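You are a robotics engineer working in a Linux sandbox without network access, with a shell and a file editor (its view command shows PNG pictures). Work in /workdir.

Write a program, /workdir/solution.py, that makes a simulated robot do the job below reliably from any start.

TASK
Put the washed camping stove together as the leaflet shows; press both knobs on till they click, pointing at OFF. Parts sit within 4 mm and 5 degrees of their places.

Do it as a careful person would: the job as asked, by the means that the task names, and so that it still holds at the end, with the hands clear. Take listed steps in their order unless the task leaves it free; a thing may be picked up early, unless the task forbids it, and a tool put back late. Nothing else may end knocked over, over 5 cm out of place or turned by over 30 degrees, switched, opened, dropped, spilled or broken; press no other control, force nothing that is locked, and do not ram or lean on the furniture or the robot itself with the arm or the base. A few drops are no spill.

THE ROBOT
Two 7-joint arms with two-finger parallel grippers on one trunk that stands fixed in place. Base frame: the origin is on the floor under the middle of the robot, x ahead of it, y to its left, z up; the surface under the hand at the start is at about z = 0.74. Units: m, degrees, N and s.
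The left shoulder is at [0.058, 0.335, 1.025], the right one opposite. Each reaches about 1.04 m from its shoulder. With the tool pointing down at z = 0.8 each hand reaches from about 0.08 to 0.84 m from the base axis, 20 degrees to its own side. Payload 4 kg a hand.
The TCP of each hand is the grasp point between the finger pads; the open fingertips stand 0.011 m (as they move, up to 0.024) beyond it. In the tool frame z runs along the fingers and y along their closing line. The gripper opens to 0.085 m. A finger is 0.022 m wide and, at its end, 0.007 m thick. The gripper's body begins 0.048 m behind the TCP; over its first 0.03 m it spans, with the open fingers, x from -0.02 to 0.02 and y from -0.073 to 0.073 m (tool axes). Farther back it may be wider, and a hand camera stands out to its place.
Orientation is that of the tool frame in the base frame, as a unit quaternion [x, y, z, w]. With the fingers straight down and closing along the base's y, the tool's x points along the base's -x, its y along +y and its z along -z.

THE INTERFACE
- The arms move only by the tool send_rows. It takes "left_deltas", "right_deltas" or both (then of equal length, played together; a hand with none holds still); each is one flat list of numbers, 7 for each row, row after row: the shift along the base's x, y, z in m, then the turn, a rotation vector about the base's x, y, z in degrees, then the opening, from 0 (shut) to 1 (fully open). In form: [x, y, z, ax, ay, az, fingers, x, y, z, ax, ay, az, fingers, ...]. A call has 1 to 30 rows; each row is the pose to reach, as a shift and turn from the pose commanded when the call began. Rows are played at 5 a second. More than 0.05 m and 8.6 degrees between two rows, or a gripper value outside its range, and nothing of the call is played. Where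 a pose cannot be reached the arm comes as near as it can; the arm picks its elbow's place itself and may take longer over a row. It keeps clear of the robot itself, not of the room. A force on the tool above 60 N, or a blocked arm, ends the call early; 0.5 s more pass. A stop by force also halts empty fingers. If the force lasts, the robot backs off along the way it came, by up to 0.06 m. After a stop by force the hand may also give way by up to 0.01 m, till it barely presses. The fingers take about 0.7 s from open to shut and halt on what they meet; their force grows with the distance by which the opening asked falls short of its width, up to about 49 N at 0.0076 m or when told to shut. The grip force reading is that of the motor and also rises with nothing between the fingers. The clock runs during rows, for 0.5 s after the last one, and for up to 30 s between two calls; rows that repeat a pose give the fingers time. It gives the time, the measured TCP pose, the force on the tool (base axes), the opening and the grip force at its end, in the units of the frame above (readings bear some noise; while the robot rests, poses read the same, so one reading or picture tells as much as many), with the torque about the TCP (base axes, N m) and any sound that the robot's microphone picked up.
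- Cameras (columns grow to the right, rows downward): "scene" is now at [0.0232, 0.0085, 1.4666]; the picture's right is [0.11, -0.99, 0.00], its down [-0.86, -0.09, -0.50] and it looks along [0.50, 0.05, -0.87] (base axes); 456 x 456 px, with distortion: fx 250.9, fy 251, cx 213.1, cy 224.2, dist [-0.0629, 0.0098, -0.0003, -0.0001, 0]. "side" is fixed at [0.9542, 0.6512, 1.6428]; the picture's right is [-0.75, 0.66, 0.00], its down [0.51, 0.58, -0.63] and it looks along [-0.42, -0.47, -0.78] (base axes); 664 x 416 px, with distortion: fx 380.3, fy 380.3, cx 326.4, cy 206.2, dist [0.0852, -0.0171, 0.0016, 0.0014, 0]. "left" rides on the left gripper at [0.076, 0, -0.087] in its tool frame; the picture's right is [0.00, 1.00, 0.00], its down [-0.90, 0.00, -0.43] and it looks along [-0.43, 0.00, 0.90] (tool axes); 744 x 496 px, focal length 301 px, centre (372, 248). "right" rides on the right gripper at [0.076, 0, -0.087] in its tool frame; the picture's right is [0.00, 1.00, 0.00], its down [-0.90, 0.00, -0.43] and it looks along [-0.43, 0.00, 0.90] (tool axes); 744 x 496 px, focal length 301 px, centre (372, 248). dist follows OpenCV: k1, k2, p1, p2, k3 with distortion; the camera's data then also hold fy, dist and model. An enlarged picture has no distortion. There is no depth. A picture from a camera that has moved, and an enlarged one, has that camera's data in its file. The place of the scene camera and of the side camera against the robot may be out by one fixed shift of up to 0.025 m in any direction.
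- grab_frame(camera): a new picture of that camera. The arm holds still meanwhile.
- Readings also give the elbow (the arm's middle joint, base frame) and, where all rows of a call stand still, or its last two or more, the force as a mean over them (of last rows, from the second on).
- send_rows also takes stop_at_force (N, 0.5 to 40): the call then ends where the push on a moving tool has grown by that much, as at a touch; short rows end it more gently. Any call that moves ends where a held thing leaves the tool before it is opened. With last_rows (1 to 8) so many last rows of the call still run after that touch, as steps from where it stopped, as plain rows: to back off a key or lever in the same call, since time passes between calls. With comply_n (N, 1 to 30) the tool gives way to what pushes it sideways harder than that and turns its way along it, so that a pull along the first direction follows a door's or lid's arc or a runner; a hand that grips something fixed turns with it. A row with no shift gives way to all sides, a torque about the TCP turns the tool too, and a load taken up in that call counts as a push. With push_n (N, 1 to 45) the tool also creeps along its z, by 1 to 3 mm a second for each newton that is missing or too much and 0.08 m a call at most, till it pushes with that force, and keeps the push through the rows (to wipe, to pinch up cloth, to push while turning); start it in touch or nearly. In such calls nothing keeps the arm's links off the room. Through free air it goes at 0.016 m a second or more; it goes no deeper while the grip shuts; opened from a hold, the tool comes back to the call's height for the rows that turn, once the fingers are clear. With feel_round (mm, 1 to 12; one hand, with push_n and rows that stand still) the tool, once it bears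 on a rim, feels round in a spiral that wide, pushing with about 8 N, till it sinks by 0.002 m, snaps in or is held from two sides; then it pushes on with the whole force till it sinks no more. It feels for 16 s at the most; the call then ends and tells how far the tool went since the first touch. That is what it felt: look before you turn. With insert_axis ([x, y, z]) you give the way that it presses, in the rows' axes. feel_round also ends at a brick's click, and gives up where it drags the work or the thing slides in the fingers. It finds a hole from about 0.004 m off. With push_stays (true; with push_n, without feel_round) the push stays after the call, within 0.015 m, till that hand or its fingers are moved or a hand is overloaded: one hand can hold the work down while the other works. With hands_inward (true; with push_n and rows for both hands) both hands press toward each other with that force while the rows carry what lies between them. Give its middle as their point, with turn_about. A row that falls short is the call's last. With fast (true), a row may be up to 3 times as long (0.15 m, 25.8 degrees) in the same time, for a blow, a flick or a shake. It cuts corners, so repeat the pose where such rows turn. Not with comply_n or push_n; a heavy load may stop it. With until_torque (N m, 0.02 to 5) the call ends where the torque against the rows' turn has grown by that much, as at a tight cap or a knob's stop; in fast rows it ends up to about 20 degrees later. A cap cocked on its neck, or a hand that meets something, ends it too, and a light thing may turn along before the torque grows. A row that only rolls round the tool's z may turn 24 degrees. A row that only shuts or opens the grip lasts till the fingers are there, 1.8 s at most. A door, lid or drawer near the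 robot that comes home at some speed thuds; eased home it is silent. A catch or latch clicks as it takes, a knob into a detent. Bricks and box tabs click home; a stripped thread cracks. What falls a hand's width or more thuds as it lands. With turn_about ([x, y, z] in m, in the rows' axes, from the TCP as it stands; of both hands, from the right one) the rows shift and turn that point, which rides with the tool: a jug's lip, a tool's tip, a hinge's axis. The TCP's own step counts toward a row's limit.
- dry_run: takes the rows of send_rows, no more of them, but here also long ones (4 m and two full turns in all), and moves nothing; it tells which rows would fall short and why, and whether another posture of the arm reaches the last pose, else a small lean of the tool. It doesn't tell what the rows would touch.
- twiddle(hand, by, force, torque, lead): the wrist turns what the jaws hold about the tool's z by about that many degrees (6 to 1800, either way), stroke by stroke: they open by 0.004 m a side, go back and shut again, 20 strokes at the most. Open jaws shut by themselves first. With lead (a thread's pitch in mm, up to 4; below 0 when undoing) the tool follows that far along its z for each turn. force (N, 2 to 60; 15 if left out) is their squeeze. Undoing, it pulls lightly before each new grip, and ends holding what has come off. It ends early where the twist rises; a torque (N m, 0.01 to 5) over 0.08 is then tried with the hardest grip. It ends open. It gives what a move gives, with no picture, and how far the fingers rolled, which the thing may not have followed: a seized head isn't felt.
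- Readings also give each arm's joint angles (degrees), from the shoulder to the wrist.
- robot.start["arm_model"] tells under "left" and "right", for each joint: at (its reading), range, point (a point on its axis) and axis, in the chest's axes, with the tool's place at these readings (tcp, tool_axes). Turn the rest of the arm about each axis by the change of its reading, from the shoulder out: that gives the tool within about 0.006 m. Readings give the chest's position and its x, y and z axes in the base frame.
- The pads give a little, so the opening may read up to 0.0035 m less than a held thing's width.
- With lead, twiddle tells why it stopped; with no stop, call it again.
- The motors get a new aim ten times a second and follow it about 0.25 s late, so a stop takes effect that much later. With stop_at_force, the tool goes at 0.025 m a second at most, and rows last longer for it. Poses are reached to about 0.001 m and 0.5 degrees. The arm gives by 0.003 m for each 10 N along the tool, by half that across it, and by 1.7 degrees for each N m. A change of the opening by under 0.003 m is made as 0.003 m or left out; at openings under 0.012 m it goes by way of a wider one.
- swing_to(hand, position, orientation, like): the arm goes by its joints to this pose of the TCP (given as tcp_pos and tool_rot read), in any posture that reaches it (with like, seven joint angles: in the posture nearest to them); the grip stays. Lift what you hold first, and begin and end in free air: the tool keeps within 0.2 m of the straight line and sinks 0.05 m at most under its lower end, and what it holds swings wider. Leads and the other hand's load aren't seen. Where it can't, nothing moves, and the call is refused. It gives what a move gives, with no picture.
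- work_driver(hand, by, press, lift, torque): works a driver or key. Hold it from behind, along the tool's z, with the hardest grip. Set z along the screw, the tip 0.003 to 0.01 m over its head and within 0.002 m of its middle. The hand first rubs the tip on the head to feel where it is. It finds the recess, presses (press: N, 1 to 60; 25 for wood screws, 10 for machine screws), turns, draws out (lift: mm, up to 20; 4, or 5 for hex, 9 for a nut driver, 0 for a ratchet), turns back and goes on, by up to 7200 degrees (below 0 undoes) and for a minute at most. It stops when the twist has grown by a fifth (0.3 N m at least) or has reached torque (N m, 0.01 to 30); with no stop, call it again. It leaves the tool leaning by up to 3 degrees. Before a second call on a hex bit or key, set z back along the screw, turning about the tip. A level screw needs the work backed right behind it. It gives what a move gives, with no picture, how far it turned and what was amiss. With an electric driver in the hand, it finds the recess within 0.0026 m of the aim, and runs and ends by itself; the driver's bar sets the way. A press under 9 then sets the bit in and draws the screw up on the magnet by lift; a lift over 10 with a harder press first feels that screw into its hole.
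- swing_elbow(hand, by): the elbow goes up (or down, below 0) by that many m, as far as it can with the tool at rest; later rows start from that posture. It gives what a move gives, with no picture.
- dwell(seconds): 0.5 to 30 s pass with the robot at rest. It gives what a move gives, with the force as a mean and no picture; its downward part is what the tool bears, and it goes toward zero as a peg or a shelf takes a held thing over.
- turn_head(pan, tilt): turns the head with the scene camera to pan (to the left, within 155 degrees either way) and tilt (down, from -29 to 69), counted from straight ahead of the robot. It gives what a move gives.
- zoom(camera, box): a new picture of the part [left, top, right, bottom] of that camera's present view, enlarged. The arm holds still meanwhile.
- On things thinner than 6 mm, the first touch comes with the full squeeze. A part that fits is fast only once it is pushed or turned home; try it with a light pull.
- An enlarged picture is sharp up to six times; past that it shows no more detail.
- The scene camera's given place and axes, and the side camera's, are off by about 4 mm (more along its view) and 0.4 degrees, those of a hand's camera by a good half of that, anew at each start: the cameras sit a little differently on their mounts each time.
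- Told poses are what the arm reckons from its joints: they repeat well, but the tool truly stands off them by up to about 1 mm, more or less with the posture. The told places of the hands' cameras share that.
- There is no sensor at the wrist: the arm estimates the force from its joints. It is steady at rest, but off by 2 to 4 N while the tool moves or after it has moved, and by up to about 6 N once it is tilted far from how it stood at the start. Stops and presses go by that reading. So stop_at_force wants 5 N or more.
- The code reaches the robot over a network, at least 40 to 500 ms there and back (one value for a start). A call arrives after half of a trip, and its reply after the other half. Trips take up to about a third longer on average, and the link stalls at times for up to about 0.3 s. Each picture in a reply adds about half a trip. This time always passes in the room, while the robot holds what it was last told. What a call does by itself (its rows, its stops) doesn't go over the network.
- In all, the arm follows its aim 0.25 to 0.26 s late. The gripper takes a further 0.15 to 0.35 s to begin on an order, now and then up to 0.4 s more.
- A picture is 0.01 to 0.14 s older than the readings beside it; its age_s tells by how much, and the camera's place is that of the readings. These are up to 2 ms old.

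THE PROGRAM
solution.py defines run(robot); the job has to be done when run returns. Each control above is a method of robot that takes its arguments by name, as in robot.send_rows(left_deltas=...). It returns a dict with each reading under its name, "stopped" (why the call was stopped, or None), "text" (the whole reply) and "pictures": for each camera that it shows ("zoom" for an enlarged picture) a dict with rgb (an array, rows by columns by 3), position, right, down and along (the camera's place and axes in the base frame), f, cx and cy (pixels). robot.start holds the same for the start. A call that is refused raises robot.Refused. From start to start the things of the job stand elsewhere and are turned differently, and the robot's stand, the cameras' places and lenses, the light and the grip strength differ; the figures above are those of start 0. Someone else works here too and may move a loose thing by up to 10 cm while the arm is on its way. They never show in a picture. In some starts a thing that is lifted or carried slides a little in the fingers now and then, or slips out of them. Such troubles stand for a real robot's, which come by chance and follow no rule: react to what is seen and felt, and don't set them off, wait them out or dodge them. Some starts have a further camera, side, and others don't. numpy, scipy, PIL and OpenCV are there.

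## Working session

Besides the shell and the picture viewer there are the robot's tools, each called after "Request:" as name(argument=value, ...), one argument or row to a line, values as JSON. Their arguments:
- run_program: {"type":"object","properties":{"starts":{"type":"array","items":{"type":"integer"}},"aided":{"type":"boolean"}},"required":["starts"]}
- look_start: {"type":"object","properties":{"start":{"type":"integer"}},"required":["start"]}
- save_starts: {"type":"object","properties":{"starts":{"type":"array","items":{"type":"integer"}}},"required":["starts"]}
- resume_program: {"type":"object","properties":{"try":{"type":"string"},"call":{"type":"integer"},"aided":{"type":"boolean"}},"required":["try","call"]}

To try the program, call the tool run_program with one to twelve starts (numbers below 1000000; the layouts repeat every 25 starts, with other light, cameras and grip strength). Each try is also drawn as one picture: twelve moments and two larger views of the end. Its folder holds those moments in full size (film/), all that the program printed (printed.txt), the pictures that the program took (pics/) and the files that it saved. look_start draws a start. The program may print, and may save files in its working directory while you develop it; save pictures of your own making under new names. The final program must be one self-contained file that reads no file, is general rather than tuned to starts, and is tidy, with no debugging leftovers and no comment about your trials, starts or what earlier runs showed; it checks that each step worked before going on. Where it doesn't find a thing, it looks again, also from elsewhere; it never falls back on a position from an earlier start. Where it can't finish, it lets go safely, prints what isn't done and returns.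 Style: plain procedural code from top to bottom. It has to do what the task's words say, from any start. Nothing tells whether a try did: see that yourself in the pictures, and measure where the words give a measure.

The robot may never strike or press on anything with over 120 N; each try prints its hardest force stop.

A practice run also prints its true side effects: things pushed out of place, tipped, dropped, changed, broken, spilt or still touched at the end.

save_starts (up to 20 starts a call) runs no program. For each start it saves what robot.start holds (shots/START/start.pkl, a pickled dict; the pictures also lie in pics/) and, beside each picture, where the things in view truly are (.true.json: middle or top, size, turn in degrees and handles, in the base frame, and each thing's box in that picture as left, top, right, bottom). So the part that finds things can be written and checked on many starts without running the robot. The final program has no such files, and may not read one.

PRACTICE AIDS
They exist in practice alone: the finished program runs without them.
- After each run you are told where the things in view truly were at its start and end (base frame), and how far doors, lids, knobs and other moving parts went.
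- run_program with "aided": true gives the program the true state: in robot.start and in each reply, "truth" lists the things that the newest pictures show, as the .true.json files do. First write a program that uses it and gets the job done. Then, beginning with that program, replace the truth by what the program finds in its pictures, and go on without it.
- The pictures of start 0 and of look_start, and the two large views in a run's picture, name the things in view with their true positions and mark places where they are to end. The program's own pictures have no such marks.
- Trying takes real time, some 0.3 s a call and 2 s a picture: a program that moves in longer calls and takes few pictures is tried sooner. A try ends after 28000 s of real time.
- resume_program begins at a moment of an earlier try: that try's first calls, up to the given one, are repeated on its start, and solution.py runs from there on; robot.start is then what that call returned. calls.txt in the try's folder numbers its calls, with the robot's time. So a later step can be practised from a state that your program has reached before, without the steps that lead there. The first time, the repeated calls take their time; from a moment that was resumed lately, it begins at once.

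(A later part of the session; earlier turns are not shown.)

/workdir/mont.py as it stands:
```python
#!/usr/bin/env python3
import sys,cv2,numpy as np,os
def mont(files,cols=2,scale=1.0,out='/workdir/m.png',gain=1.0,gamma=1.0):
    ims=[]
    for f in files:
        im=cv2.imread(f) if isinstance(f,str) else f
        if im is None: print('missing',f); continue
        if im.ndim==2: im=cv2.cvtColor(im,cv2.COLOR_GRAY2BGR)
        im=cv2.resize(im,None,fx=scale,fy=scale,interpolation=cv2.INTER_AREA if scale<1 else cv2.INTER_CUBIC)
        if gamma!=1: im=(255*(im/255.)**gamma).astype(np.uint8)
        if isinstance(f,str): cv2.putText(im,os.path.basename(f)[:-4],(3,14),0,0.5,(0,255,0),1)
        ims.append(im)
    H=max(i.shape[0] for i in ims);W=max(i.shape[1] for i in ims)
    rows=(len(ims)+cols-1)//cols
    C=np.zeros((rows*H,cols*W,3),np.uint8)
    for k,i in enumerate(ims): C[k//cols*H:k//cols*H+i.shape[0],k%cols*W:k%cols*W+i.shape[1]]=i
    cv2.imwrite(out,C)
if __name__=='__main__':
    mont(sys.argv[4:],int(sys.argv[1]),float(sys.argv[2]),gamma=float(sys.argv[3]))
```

Request:
run_program(
  starts=[0],
)

```text
start 0: the program ran to its end; ended at 103 s after 81 calls; force stops 0; side effects: none; picture: runs/005_start0/film.png
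truly, at the start (base frame, m): drip ring middle [0.552, 0.363, 0.747], turned -95.0 degrees; large burner body middle [0.404, 0.31, 0.75], turned 148.0 degrees; large flame ring middle [0.458, 0.156, 0.748], turned -81.0 degrees; large burner cap middle [0.461, 0.53, 0.747], turned -128.0 degrees; pan support middle [0.717, 0.344, 0.768], turned -176.0 degrees; wind shield middle [0.75, 0.474, 0.786], turned -82.0 degrees; drip ring middle [0.498, -0.318, 0.747], turned -3.0 degrees; small burner body middle [0.479, -0.119, 0.75], turned -24.0 degrees; small flame ring middle [0.412, -0.05, 0.748], turned -4.0 degrees; small burner cap middle [0.539, -0.437, 0.747], turned 28.0 degrees; pan support middle [0.695, -0.25, 0.768], turned -70.0 degrees; wind shield middle [0.792, -0.402, 0.786], turned -112.0 degrees; stove knob middle [0.444, 0.078, 0.75], turned -54.0 degrees; stove knob middle [0.492, 0.005, 0.75], turned -142.0 degrees; camping stove middle [0.658, 0.05, 0.781], turned -90.0 degrees; shield stand middle [0.75, 0.474, 0.755], turned -82.0 degrees
truly, at the end (base frame, m): drip ring middle [0.552, 0.363, 0.747], turned -95.0 degrees; large burner body middle [0.404, 0.31, 0.75], turned 148.0 degrees; large flame ring middle [0.458, 0.156, 0.748], turned -81.0 degrees; large burner cap middle [0.461, 0.53, 0.747], turned -128.0 degrees; pan support middle [0.717, 0.344, 0.768], turned -176.0 degrees; wind shield middle [0.75, 0.474, 0.786], turned -82.0 degrees; drip ring middle [0.498, -0.318, 0.747], turned -3.0 degrees; small burner body middle [0.479, -0.119, 0.75], turned -24.0 degrees; small flame ring middle [0.412, -0.05, 0.748], turned -4.0 degrees; small burner cap middle [0.539, -0.437, 0.747], turned 28.0 degrees; pan support middle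 [0.695, -0.25, 0.768], turned -70.0 degrees; wind shield middle [0.792, -0.402, 0.786], turned -112.0 degrees; stove knob middle [0.444, 0.078, 0.75], turned -54.0 degrees; stove knob middle [0.492, 0.005, 0.75], turned -142.0 degrees
drip top [0.6127, 0.3632, 0.9193] None
drip obl [0.3946, 0.3635, 0.9588] None
bodyL top [0.4638, 0.3105, 0.9226] None
bodyL obl [0.2956, 0.3094, 0.955] None
flameL top [0.5667, 0.1553, 0.9112] None
flameL obl [0.3492, 0.1557, 0.9519] None
capL top [0.5688, 0.5305, 0.9099] None
capL obl [0.354, 0.5301, 0.9502] None
pan top [0.704, 0.3919, 0.9373] None
pan obl [0.4865, 0.3919, 0.977] None
shield top [0.6962, 0.4995, 0.9575] None
shield obl [0.4784, 0.5001, 0.9982] None
knob top [0.3904, 0.1055, 0.9227] None
knob obl [0.1734, 0.1042, 0.9621] None
jet top [0.6258, 0.1707, 0.9715] None
jet obl [0.4077, 0.1702, 1.0115] None
spindle top [0.5242, 0.1094, 0.9732] None
spindle obl [0.3078, 0.1085, 1.0127] None
slot top [0.6265, 0.261, 0.9917] None
slot obl [0.4084, 0.2611, 1.0317] None
bodyS top [0.5388, -0.118, 0.92] None
bodyS obl [0.3212, -0.1194, 0.9618] None
flameS top [0.4716, -0.0496, 0.9189] None
flameS obl [0.2544, -0.0503, 0.9589] None
capS top [0.5994, -0.4366, 0.9187] None
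capS obl [0.3818, -0.4372, 0.9581] None
```

```bash
cd /workdir/runs/005_start0; ../../mont.py 3 0.8 0.8 drip_top.png drip_obl.png bodyL_top.png bodyL_obl.png flameL_top.png flameL_obl.png capL_top.png capL_obl.png pan_top.png pan_obl.png shield_top.png shield_obl.png; cp ../../m.png ../../m1.png;  ../../mont.py 3 0.8 0.8 knob_*.png jet_*.png spindle_*.png slot_*.png bodyS*.png flameS*.png
```

```text
(no output)
```

View /workdir/m1.png

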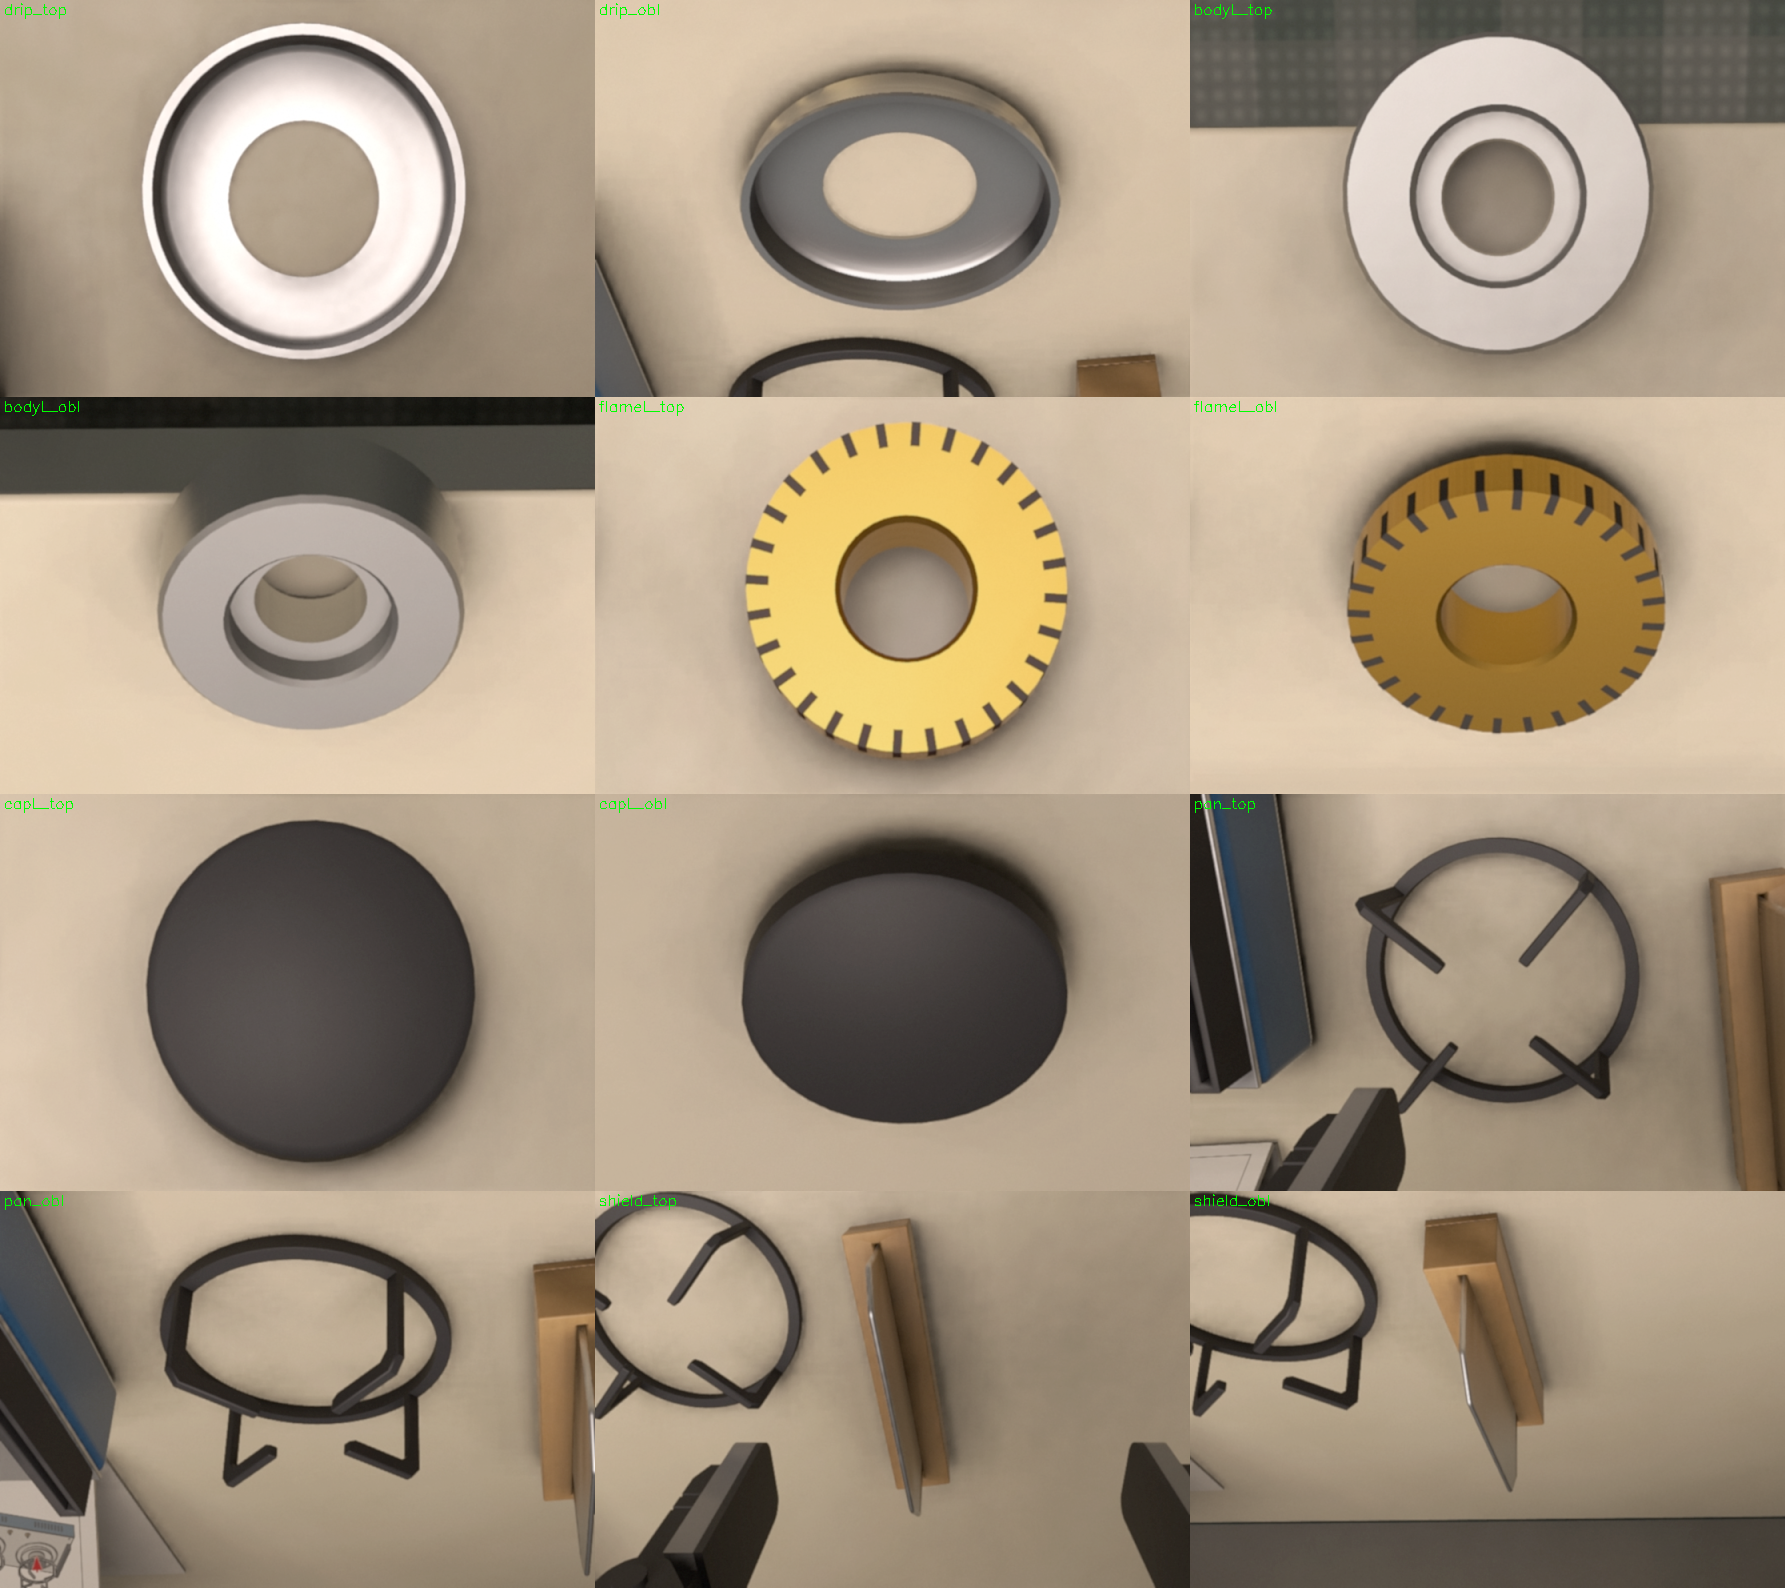

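View /workdir/m.png

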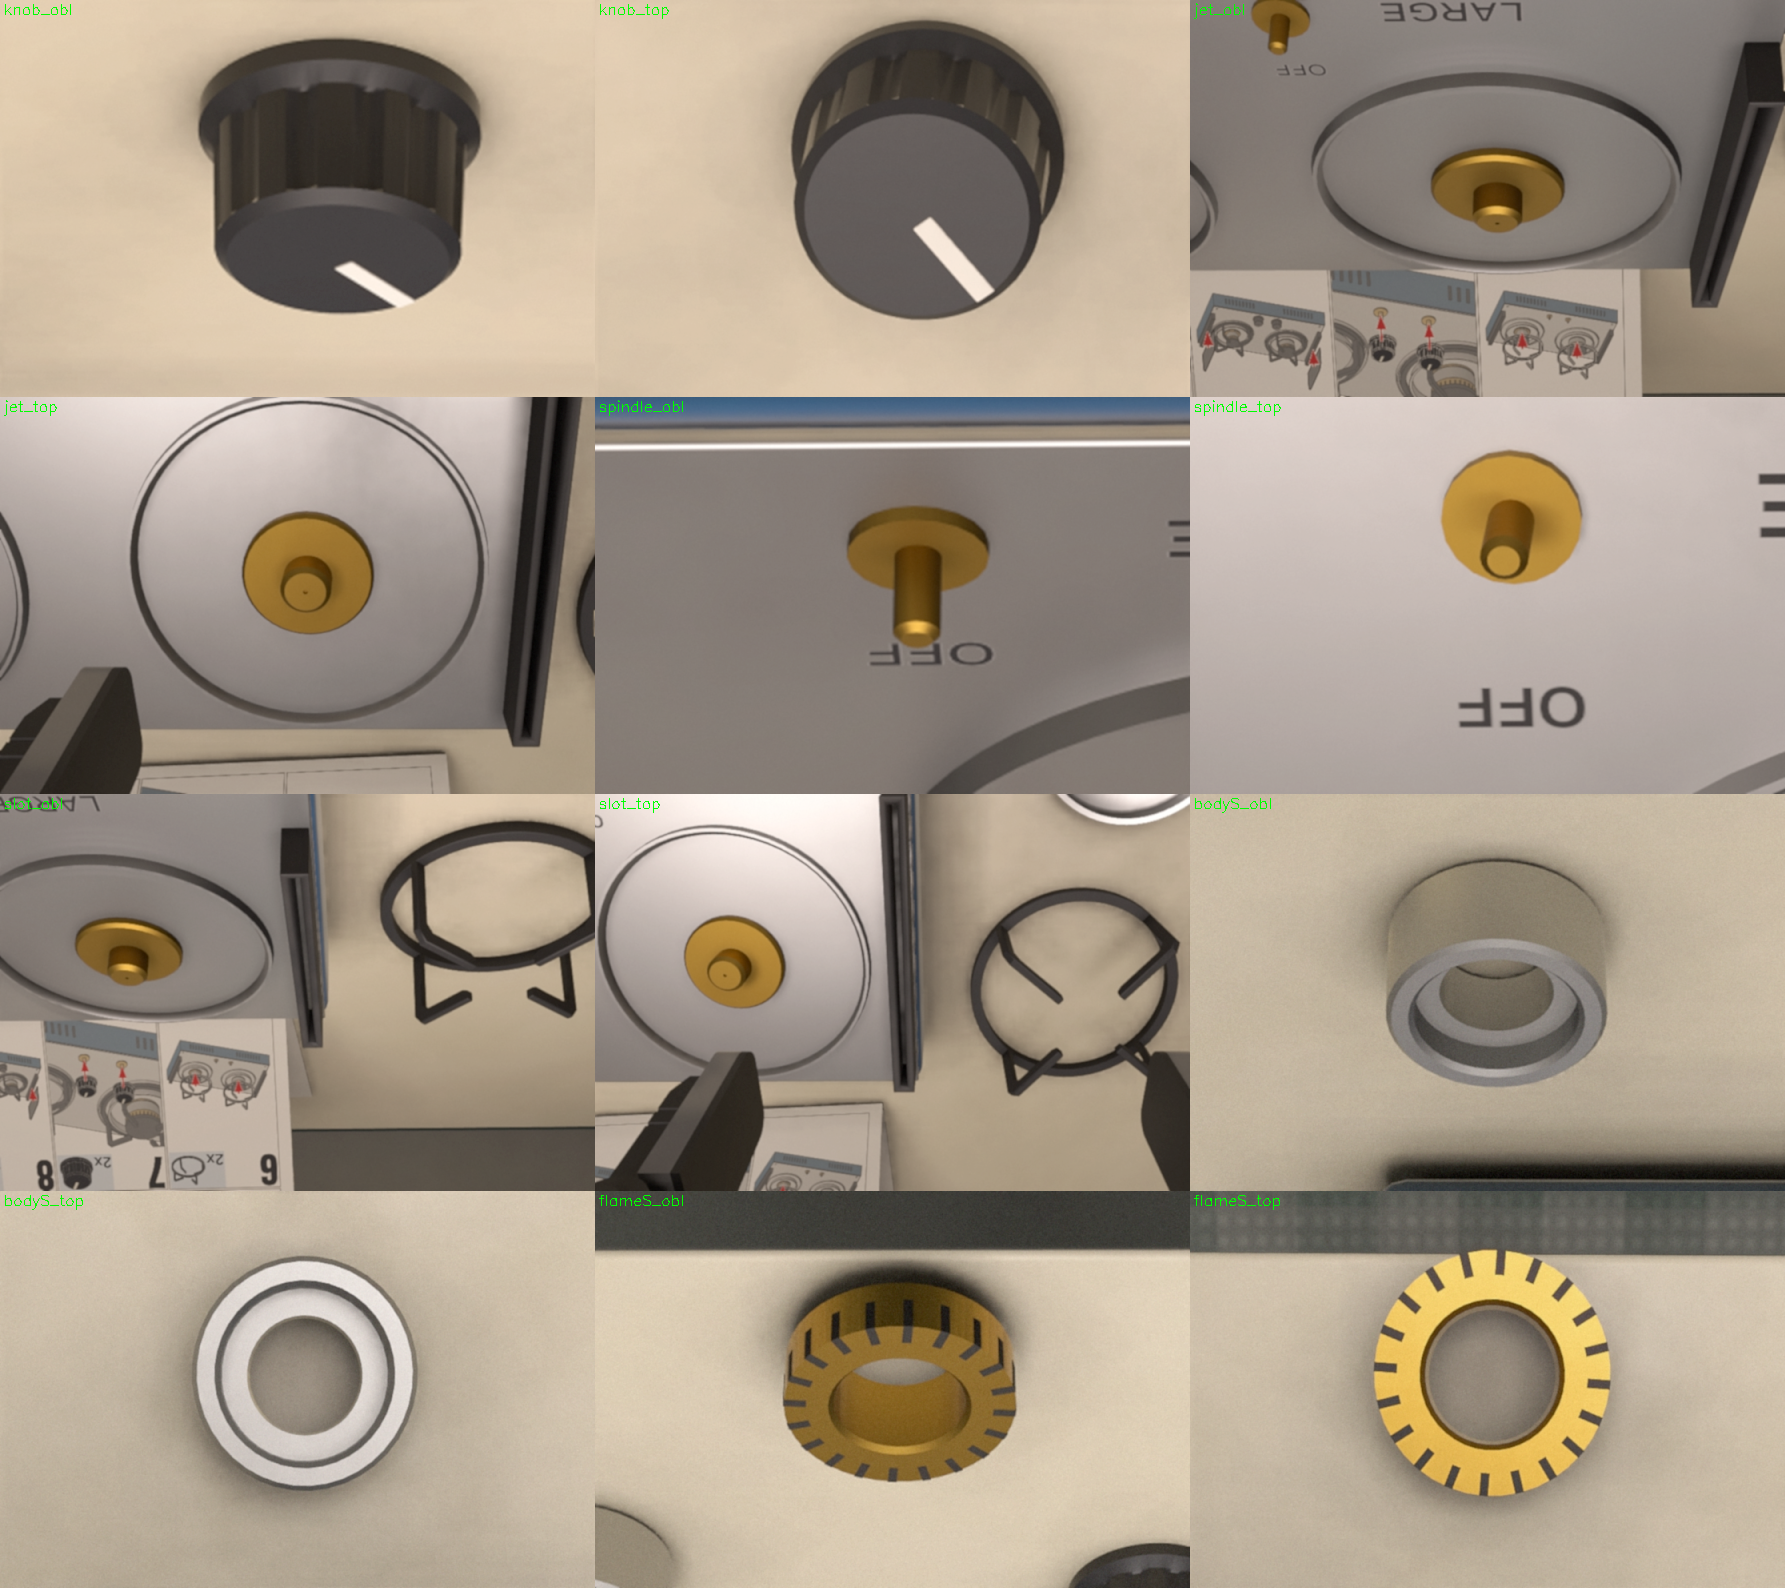

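```bash
cd /workdir; python3 - <<'E'
import pickle,numpy as np
from scipy.spatial.transform import Rotation as Rot
np.set_printoptions(suppress=True,precision=4,linewidth=200)
for i in range(8):
    st=pickle.load(open(f'shots/{i}/start.pkl','rb'))
    for h in('left','right'):
        R=Rot.from_quat(st[h+'_tool_rot']).inv();p=st['pictures'][h]
        print(i,h,R.apply(p['position']-st[h+'_tcp_pos']),R.apply(p['right']),R.apply(p['along']),p['f'],p['cx'],p['cy'],'dist' in p, np.round(st['arm_model'][h]['point'][1],3), st[h+'_joint angles'])
E
cat > lib0.py <<'E'
import numpy as np, cv2, pickle, json
from scipy.spatial.transform import Rotation as Rot
def save(n,p):
    cv2.imwrite(n+'.png',p['rgb'][:,:,::-1])
    json.dump({k:(v.tolist() if hasattr(v,'tolist') else v) for k,v in p.items() if k!='rgb'},open(n+'.json','w'))
def tool(yaw=0,lean=0):
    """camera on the side that yaw points to; fingers lean toward that side"""
    return Rot.from_euler('z',yaw,degrees=True)*Rot.from_euler('y',-lean,degrees=True)*Rot.from_quat([1,0,0,0])
class S: pass
def init(robot):
    S.robot=robot; S.last=robot.start
    S.grip={h:min(1,robot.start[h+'_grip_width']/0.085) for h in ('left','right')}
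def pose(h): return np.array(S.last[h+'_tcp_pos']),Rot.from_quat(S.last[h+'_tool_rot'])
def rows(h,L,**kw):
    r=S.robot.send_rows(**{h+'_deltas':[float(x) for l in L for x in l]},**kw); S.last=r
    if r['stopped']: print('STOP',r['stopped'])
    return r
def move(h,pos=None,rot=None,grip=None,step=0.04,astep=8,hold=0,**kw):
    p0,r0=pose(h)
    pos=p0 if pos is None else np.array(pos,float)
    rot=r0 if rot is None else rot
    if grip is not None: S.grip[h]=grip
    while True:
        p0,r0=pose(h)
        d=pos-p0; rv=(rot*r0.inv()).as_rotvec(degrees=True)
        n=int(max(1,np.ceil(np.linalg.norm(d)/step),np.ceil(np.linalg.norm(rv)/astep)))
        m=min(n,30-hold)
        r=rows(h,[list(d*i/n)+list(rv*i/n)+[S.grip[h]] for i in list(range(1,m+1))+[m]*hold],**kw)
        if r['stopped'] or m==n:
            e=np.linalg.norm(pose(h)[0]-pos)
            if e>0.003 and not kw: print('SHORT',h,e,r['text'])
            return r
def proj(p,X):
    X=np.asarray(X,float)-p['position']
    z=X@p['along']
    return np.stack([p['cx']+p['f']*(X@p['right'])/z,p['cy']+p['f']*(X@p['down'])/z],-1)
def grab(c): return S.robot.grab_frame(camera=c)['pictures'][c]
def zoomat(c,p,X,rad):
    u=proj(p,X); r=rad*p['f']/((np.array(X)-p['position'])@p['along'])
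    H,W=p['rgb'].shape[:2]
    box=[max(0,u[0]-r*W/H),max(0,u[1]-r),min(W,u[0]+r*W/H),min(H,u[1]+r)]
    return S.robot.zoom(camera=c,box=[int(round(b)) for b in box])['pictures']['zoom']
CAM=np.array([0.076,0,-0.087]); ALONG=np.array([-0.43,0,0.903])
def aim(h,X,dist,rot,up=0):
    a=Rot.from_euler('y',up,degrees=True).apply(ALONG)
    return move(h,np.array(X)-rot.apply(CAM+dist*a),rot)
def campic(h):
    p,R=pose(h)
    return dict(position=p+R.apply(CAM),right=R.apply([0,1,0]),down=R.apply([-0.903,0,-0.43]),along=R.apply(ALONG),f=300.9,cx=372,cy=248,rgb=np.zeros((496,744,3)))
def zoom(h,X,rad): return zoomat(h,campic(h),X,rad)
E
cat lib0.py > solution.py; cat >> solution.py <<'E'
def run(robot):
    init(robot)
    import time
    for h,s in (('left',1),('right',-1)):
        r=move(h,[0.45,0.3*s,1.05],tool(90,0)); print(r[h+'_joint angles'])
        r=move(h,[0.45,0.3*s,1.05],tool(0,0)); print(r[h+'_joint angles'],r[h+'_elbow'])
    p0,r0=pose('left')
    for P,R in (([0.963,0.39,0.78],tool(0,0)),([0.91,0.39,0.78],tool(0,30)),([0.78,0.0,0.83],tool(-25,20)),([0.40,-0.25,0.77],tool(-60,20))):
        d=np.array(P)-p0; rv=(R*r0.inv()).as_rotvec(degrees=True)
        r=robot.dry_run(left_deltas=[float(x) for x in list(d)+list(rv)+[1]]); print(r.keys(),r['text'])
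    # gripper pictures
    move('right',[0.5,-0.15,1.0],tool(0,0))
    move('left',[0.5,0.12,1.1],tool(-90,0)); 
    move('left',[0.5,0.15,1.0],tool(-90,0)*Rot.from_euler('y',0,degrees=True))
    r=move('left',[0.5,0.15,1.0],tool(-90,0)); 
    r=move('left',[0.5,0.08,0.98],tool(-90,80)); print(r['text'])
    save('g_side',grab('left'))
    move('right',rot=tool(90,0)); save('g_front',grab('left'))
    move('right',grip=0.5,hold=3); save('g_front50',grab('left')); save('own50',grab('right'))
    move('right',grip=0.0,hold=3); save('g_front0',grab('left')); save('own0',grab('right'))
    move('right',[0.45,-0.35,1.05],tool(0,0),grip=1)
    move('left',[0.5,0.2,1.05],tool(0,0))
    J=[0.68,0.144,0.8]; K=[0.578,0.05,0.8]
    for i,(yaw,lean,d,up) in enumerate([(0,25,0.2,0),(0,0,0.2,0),(80,10,0.2,5),(-80,10,0.2,5),(0,10,0.33,5),(45,-15,0.26,5),(120,-20,0.28,10),(-40,30,0.25,5)]):
        r=aim('left',J,d,tool(yaw,lean),up); print(i,r['left_joint angles'])
        save('J%d'%i,zoom('left',J,0.035))
        save('JW%d'%i,zoom('left',J,0.11))
        try: save('K%d'%i,zoom('left',K,0.04))
        except Exception as e: print(e)
E
```

```text
0 left [ 0.0757  0.0008 -0.0867] [ 0.0002  1.     -0.0013] [-0.4296  0.0013  0.903 ] 300.9 372.0 248.0 False [0.058 0.335 0.   ] [-18.0, 26.6, -47.6, 85.0, 19.7, 77.1, 148.7]
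0 right [ 0.0759 -0.0003 -0.0867] [ 0.0012  1.     -0.0018] [-0.4297  0.0022  0.903 ] 300.9 372.0 248.0 False [ 0.059 -0.335  0.   ] [-9.4, 18.8, -46.9, 85.3, 13.7, 81.7, 142.2]
1 left [ 0.076   0.0007 -0.0866] [-0.0009  1.      0.0002] [-0.4316 -0.0005  0.9021] 300.9 372.0 248.0 False [0.064 0.334 0.   ] [40.6, 26.2, 65.7, 78.7, -23.7, 89.8, -157.2]
1 right [ 0.076  -0.0002 -0.0863] [ 0.0001  1.     -0.0002] [-0.4316  0.0003  0.902 ] 300.9 372.0 248.0 False [ 0.06  -0.335  0.   ] [3.2, 33.0, -34.5, 74.8, 18.4, 77.7, 142.7]
2 left [ 0.0765  0.0011 -0.0859] [-0.0008  1.     -0.0009] [-0.4302  0.0005  0.9027] 300.9 372.0 248.0 False [0.058 0.335 0.   ] [-17.0, 24.8, -46.4, 80.4, 17.8, 82.3, 150.7]
2 right [ 0.0759 -0.0001 -0.0861] [ 0.      1.     -0.0001] [-0.4289  0.      0.9034] 300.9 372.0 248.0 False [ 0.06  -0.335  0.   ] [2.6, 17.4, -33.4, 76.8, 9.5, 88.6, 145.0]
3 left [ 0.0768  0.0003 -0.0864] [0.0001 1.     0.0011] [-0.4301 -0.001   0.9028] 300.9 372.0 248.0 False [0.061 0.335 0.   ] [14.7, 20.3, -22.6, 76.2, 7.7, 85.0, 143.3]
3 right [ 0.0757 -0.0004 -0.0864] [0.0008 1.     0.0019] [-0.4307 -0.0014  0.9026] 300.9 372.0 248.0 False [ 0.063 -0.334  0.   ] [37.0, 26.7, 71.9, 82.0, -25.6, 89.2, -146.9]
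4 left [ 0.0757  0.001  -0.0865] [-0.0005  1.     -0.0009] [-0.4298  0.0006  0.9029] 300.9 372.0 248.0 False [0.059 0.335 0.   ] [-10.9, 22.7, -36.8, 78.9, 13.4, 82.6, 154.5]
4 right [ 0.0757  0.     -0.0863] [-0.0005  1.     -0.0002] [-0.4313  0.      0.9021] 300.9 372.0 248.0 False [ 0.06  -0.335  0.   ] [-1.1, 18.5, -37.2, 84.4, 11.2, 80.9, 143.4]
5 left [ 0.075  -0.0014 -0.0864] [-0.0001  1.      0.0003] [-0.4299 -0.0003  0.9028] 300.9 372.0 248.0 False [0.06  0.335 0.   ] [4.1, 12.0, -22.5, 85.0, 4.6, 84.0, 153.4]
5 right [ 0.0756  0.     -0.0862] [-0.0004  1.      0.0003] [-0.4298 -0.0005  0.9029] 300.9 372.0 248.0 False [ 0.058 -0.335  0.   ] [-18.9, 29.6, -54.7, 81.5, 24.1, 81.1, 144.2]
6 left [ 0.0766 -0.0001 -0.0865] [-0.0022  1.     -0.0008] [-0.4301 -0.0003  0.9029] 300.9 372.0 248.0 False [0.06  0.335 0.   ] [-4.6, 20.3, -23.5, 85.7, 8.1, 75.6, 160.6]
6 right [ 0.0758  0.     -0.0862] [-0.0015  1.     -0.0003] [-0.4316 -0.0003  0.9021] 300.9 372.0 248.0 False [ 0.059 -0.335  0.   ] [-8.9, 17.5, -45.6, 81.8, 12.5, 85.8, 143.7]
7 left [ 0.0764  0.0009 -0.0861] [-0.0004  1.      0.0014] [-0.4303 -0.0015  0.9027] 300.9 372.0 248.0 False [0.06  0.335 0.   ] [-1.1, 16.9, -35.1, 85.0, 9.7, 81.1, 145.7]
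7 right [ 0.0756 -0.     -0.0863] [-0.0014  1.      0.0016] [-0.4293 -0.0021  0.9033] 300.9 372.0 248.0 False [ 0.058 -0.335  0.   ] [-21.2, 32.3, -59.5, 83.7, 27.9, 79.7, 140.6]
```

Request:
run_program(
  starts=[0],
)

```text
start 0: the program ran to its end; ended at 74 s after 56 calls; force stops 0; side effects: none; picture: runs/006_start0/film.png
truly, at the start (base frame, m): drip ring middle [0.552, 0.363, 0.747], turned -95.0 degrees; large burner body middle [0.404, 0.31, 0.75], turned 148.0 degrees; large flame ring middle [0.458, 0.156, 0.748], turned -81.0 degrees; large burner cap middle [0.461, 0.53, 0.747], turned -128.0 degrees; pan support middle [0.717, 0.344, 0.768], turned -176.0 degrees; wind shield middle [0.75, 0.474, 0.786], turned -82.0 degrees; drip ring middle [0.498, -0.318, 0.747], turned -3.0 degrees; small burner body middle [0.479, -0.119, 0.75], turned -24.0 degrees; small flame ring middle [0.412, -0.05, 0.748], turned -4.0 degrees; small burner cap middle [0.539, -0.437, 0.747], turned 28.0 degrees; pan support middle [0.695, -0.25, 0.768], turned -70.0 degrees; wind shield middle [0.792, -0.402, 0.786], turned -112.0 degrees; stove knob middle [0.444, 0.078, 0.75], turned -54.0 degrees; stove knob middle [0.492, 0.005, 0.75], turned -142.0 degrees; camping stove middle [0.658, 0.05, 0.781], turned -90.0 degrees; shield stand middle [0.75, 0.474, 0.755], turned -82.0 degrees
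truly, at the end (base frame, m): drip ring middle [0.552, 0.363, 0.747], turned -95.0 degrees; large burner body middle [0.404, 0.31, 0.75], turned 148.0 degrees; large flame ring middle [0.458, 0.156, 0.748], turned -81.0 degrees; large burner cap middle [0.461, 0.53, 0.747], turned -128.0 degrees; pan support middle [0.717, 0.344, 0.768], turned -176.0 degrees; wind shield middle [0.75, 0.474, 0.786], turned -82.0 degrees; drip ring middle [0.498, -0.318, 0.747], turned -3.0 degrees; small burner body middle [0.479, -0.119, 0.75], turned -24.0 degrees; small flame ring middle [0.412, -0.05, 0.748], turned -4.0 degrees; small burner cap middle [0.539, -0.437, 0.747], turned 28.0 degrees; pan support middle [0.695, -0.25, 0.768], turned -70.0 degrees; wind shield middle [0.792, -0.402, 0.786], turned -112.0 degrees; stove knob middle [0.444, 0.078, 0.75], turned -54.0 degrees; stove knob middle [0.492, 0.005, 0.75], turned -142.0 degrees; camping stove middle [0.658, 0.05, 0.781], turned -90.0 degrees; stove leaflet middle [0.916, 0.008, 0.873], turned -87.0 degrees
he shoulder); short by 0.475 m and 138.0 degrees; another posture of the arm reaches the last pose)
dict_keys(['stopped', 'text', 'left hand would fall short', 'pictures']) left hand would fall short: row 1 (row 1: joint 6, 7 at its end (1 is at the shoulder); short by 0.589 m and 171.0 degrees; another posture of the arm reaches the last pose)
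clock: 22.7
left_tcp_pos: [0.5004, 0.0807, 0.9802]
left_tool_rot: [-0.541, 0.543, -0.454, -0.454]
left_force: [-1.2, 2.0, 1.4]
left_torque: [0.42, 0.11, 0.08]
left_grip_width: 0.0853
left_finger_force: 0.2
left_joint angles: [-47.9, 91.8, -91.3, 105.6, 22.0, 34.5, 71.9]
left_elbow: [0.3331, 0.65, 1.0181]
right_tcp_pos: [0.4995, -0.1499, 0.9996]
right_tool_rot: [1.0, 0.001, 0.0, -0.002]
right_force: [-1.3, -0.8, -0.1]
right_torque: [0.17, -0.09, -0.1]
right_grip_width: 0.0853
right_finger_force: 0.2
right_joint angles: [12.5, 25.6, -14.6, 83.0, 6.4, 72.0, -27.6]
right_elbow: [0.238, -0.2959, 1.4049]
left joints allow a turn about the tool's z of: [140.0, -320.0]
chest position: [-0.0002, 0.0, 1.0247]
chest axes: [[1.0, 0.0, 0.0], [0.0, 1.0, 0.0], [0.0, 0.0, 1.0]]
head pan, tilt: [6.1, 60.0]
0 [6.3, 39.2, -25.2, 91.1, 44.4, 36.8, -55.4]
1 [6.5, 58.9, -30.8, 44.2, 26.1, 81.7, -27.8]
2 [19.8, 57.5, -11.2, 42.4, 19.1, 84.1, -108.6]
3 [-10.0, 58.8, -53.9, 58.0, 36.8, 74.2, 47.9]
4 [5.9, 45.7, -33.2, 48.1, 28.1, 82.6, -30.2]
SHORT left 0.025216560781308368 clock: 62.4
left_tcp_pos: [0.7082, 0.1733, 0.9682]
left_tool_rot: [0.956, 0.284, -0.063, 0.036]
left_force: [-0.7, 1.2, 1.6]
left_torque: [-0.07, -0.13, 0.03]
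left_grip_width: 0.0853
left_finger_force: 0.2
left_joint angles: [9.4, 68.9, -28.0, 4.6, 19.7, 111.4, -47.3]
left_elbow: [0.4469, 0.272, 1.179]
left hand out of reach, approached as far as the arm can: row 6 (row 6: joint 4 at its end (1 is at the shoulder); short by 0.012 m and 6.0 degrees)
right_tcp_pos: [0.4494, -0.3504, 1.0493]
right_tool_rot: [1.0, 0.001, 0.0, -0.003]
right_force: [-1.5, 0.2, -0.2]
right_torque: [0.07, -0.17, -0.06]
right_grip_width: 0.0847
right_finger_force: 0.1
right_joint angles: [-15.1, 12.4, -14.6, 92.3, 2.9, 75.7, 0.2]
right_elbow: [0.144, -0.3582, 1.436]
left joints allow a turn about the tool's z of: [220.0, -120.0]
chest position: [-0.0002, 0.0, 1.0247]
chest axes: [[1.0, 0.0, 0.0], [0.0, 1.0, 0.0], [0.0, 0.0, 1.0]]
head pan, tilt: [6.1, 60.0]
5 [9.4, 68.9, -28.0, 4.6, 19.7, 111.4, -47.3]
6 [-8.2, 36.9, -22.2, 74.6, -3.3, 57.6, -127.2]
7 [-30.0, 44.0, -60.2, 96.8, 43.8, 34.6, -3.4]
```

```bash
cd /workdir/runs/006_start0; head -c 1800 printed.txt; ../../mont.py 2 1 0.7 g_side.png g_front.png g_front50.png g_front0.png own50.png own0.png
```

```text
SHORT left 0.02210384581922344 clock: 2.7
left_tcp_pos: [0.4595, 0.2812, 1.0433]
left_tool_rot: [0.554, 0.833, 0.0, 0.001]
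left_force: [-1.2, -1.5, 0.3]
left_torque: [0.34, 0.0, 0.07]
left_grip_width: 0.0853
left_finger_force: 0.0
left_joint angles: [-32.0, 65.8, -120.6, 90.2, 62.5, 117.5, 175.4]
left_elbow: [0.376, 0.545, 1.2021]
left hand out of reach, approached as far as the arm can: row 10 (row 10: joint 6, 7 at its end (1 is at the shoulder); short by 0.008 m and 8.0 degrees)
right_tcp_pos: [0.4305, -0.1622, 1.0722]
right_tool_rot: [0.0, 1.0, 0.0, 0.001]
right_force: [-0.1, 0.3, 0.0]
right_torque: [-0.03, -0.03, -0.02]
right_grip_width: 0.0853
right_finger_force: 0.0
right_joint angles: [-9.5, 18.7, -46.9, 85.3, 13.7, 81.7, 142.2]
right_elbow: [0.188, -0.3589, 1.4251]
left joints allow a turn about the tool's z of: [0.0, -360.0]
chest position: [-0.0002, 0.0, 1.0247]
chest axes: [[1.0, 0.0, 0.0], [0.0, 1.0, 0.0], [0.0, 0.0, 1.0]]
head pan, tilt: [6.1, 60.0]
[-32.0, 65.8, -120.6, 90.2, 62.5, 117.5, 175.4]
SHORT left 0.02166217902243444 clock: 3.6
left_tcp_pos: [0.4585, 0.2812, 1.0434]
left_tool_rot: [0.553, 0.833, 0.001, 0.001]
left_force: [-1.7, -1.4, 0.3]
left_torque: [0.24, -0.22, -0.16]
left_grip_width: 0.0853
left_finger_force: 0.1
left_joint angles: [-32.0, 65.7, -120.5, 90.3, 62.4, 117.5, 175.3]
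left_elbow: [0.3749, 0.5449, 1.2029]
left hand out of reach, approached as far as the arm can: row 1 (row 1: joint 6, 7 at its end (1 is at the shoulder); short by 0.002 m and 7.0 degrees)
right_tcp_pos: [0.4304, -0.1623, 1.072]
right_tool_rot: [0.0, 1.0, 0.0, 0.001]
right_force: [-0.2, 0.1, 0.1]
right_torque: [0.0, -0.05, -0.02]
right_grip_width: 0.0853
right_finger_force: 0.0
right_joint angles: [-9.5, 18.8, -46.9, 85.3, 13.7, 81.7, 142.2]
right_elbow: [0.188, -0.3
```

View /workdir/m.png

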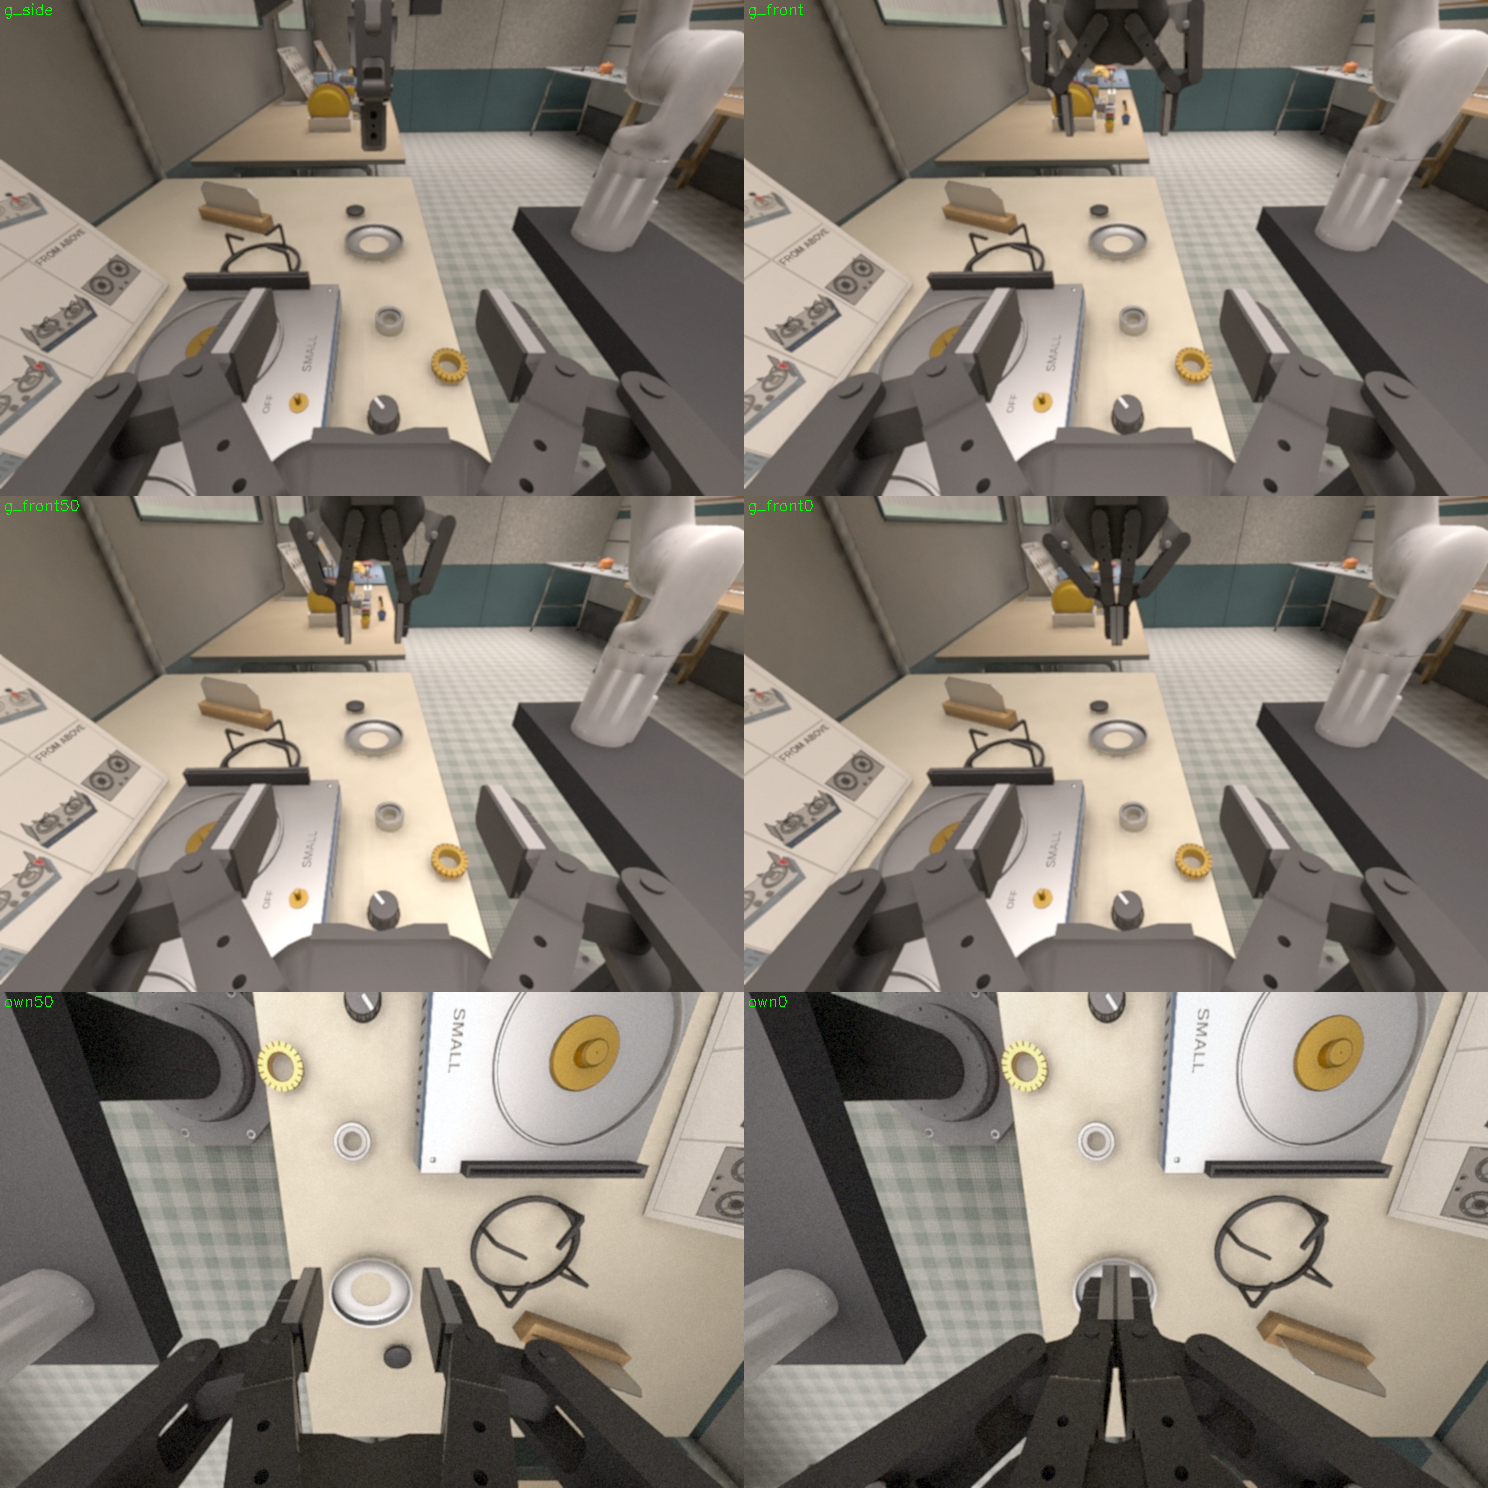

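```bash
cd /workdir/runs/006_start0; ../../mont.py 4 0.62 0.8 J?.png K?.png JW?.png
```

```text
(no output)
```

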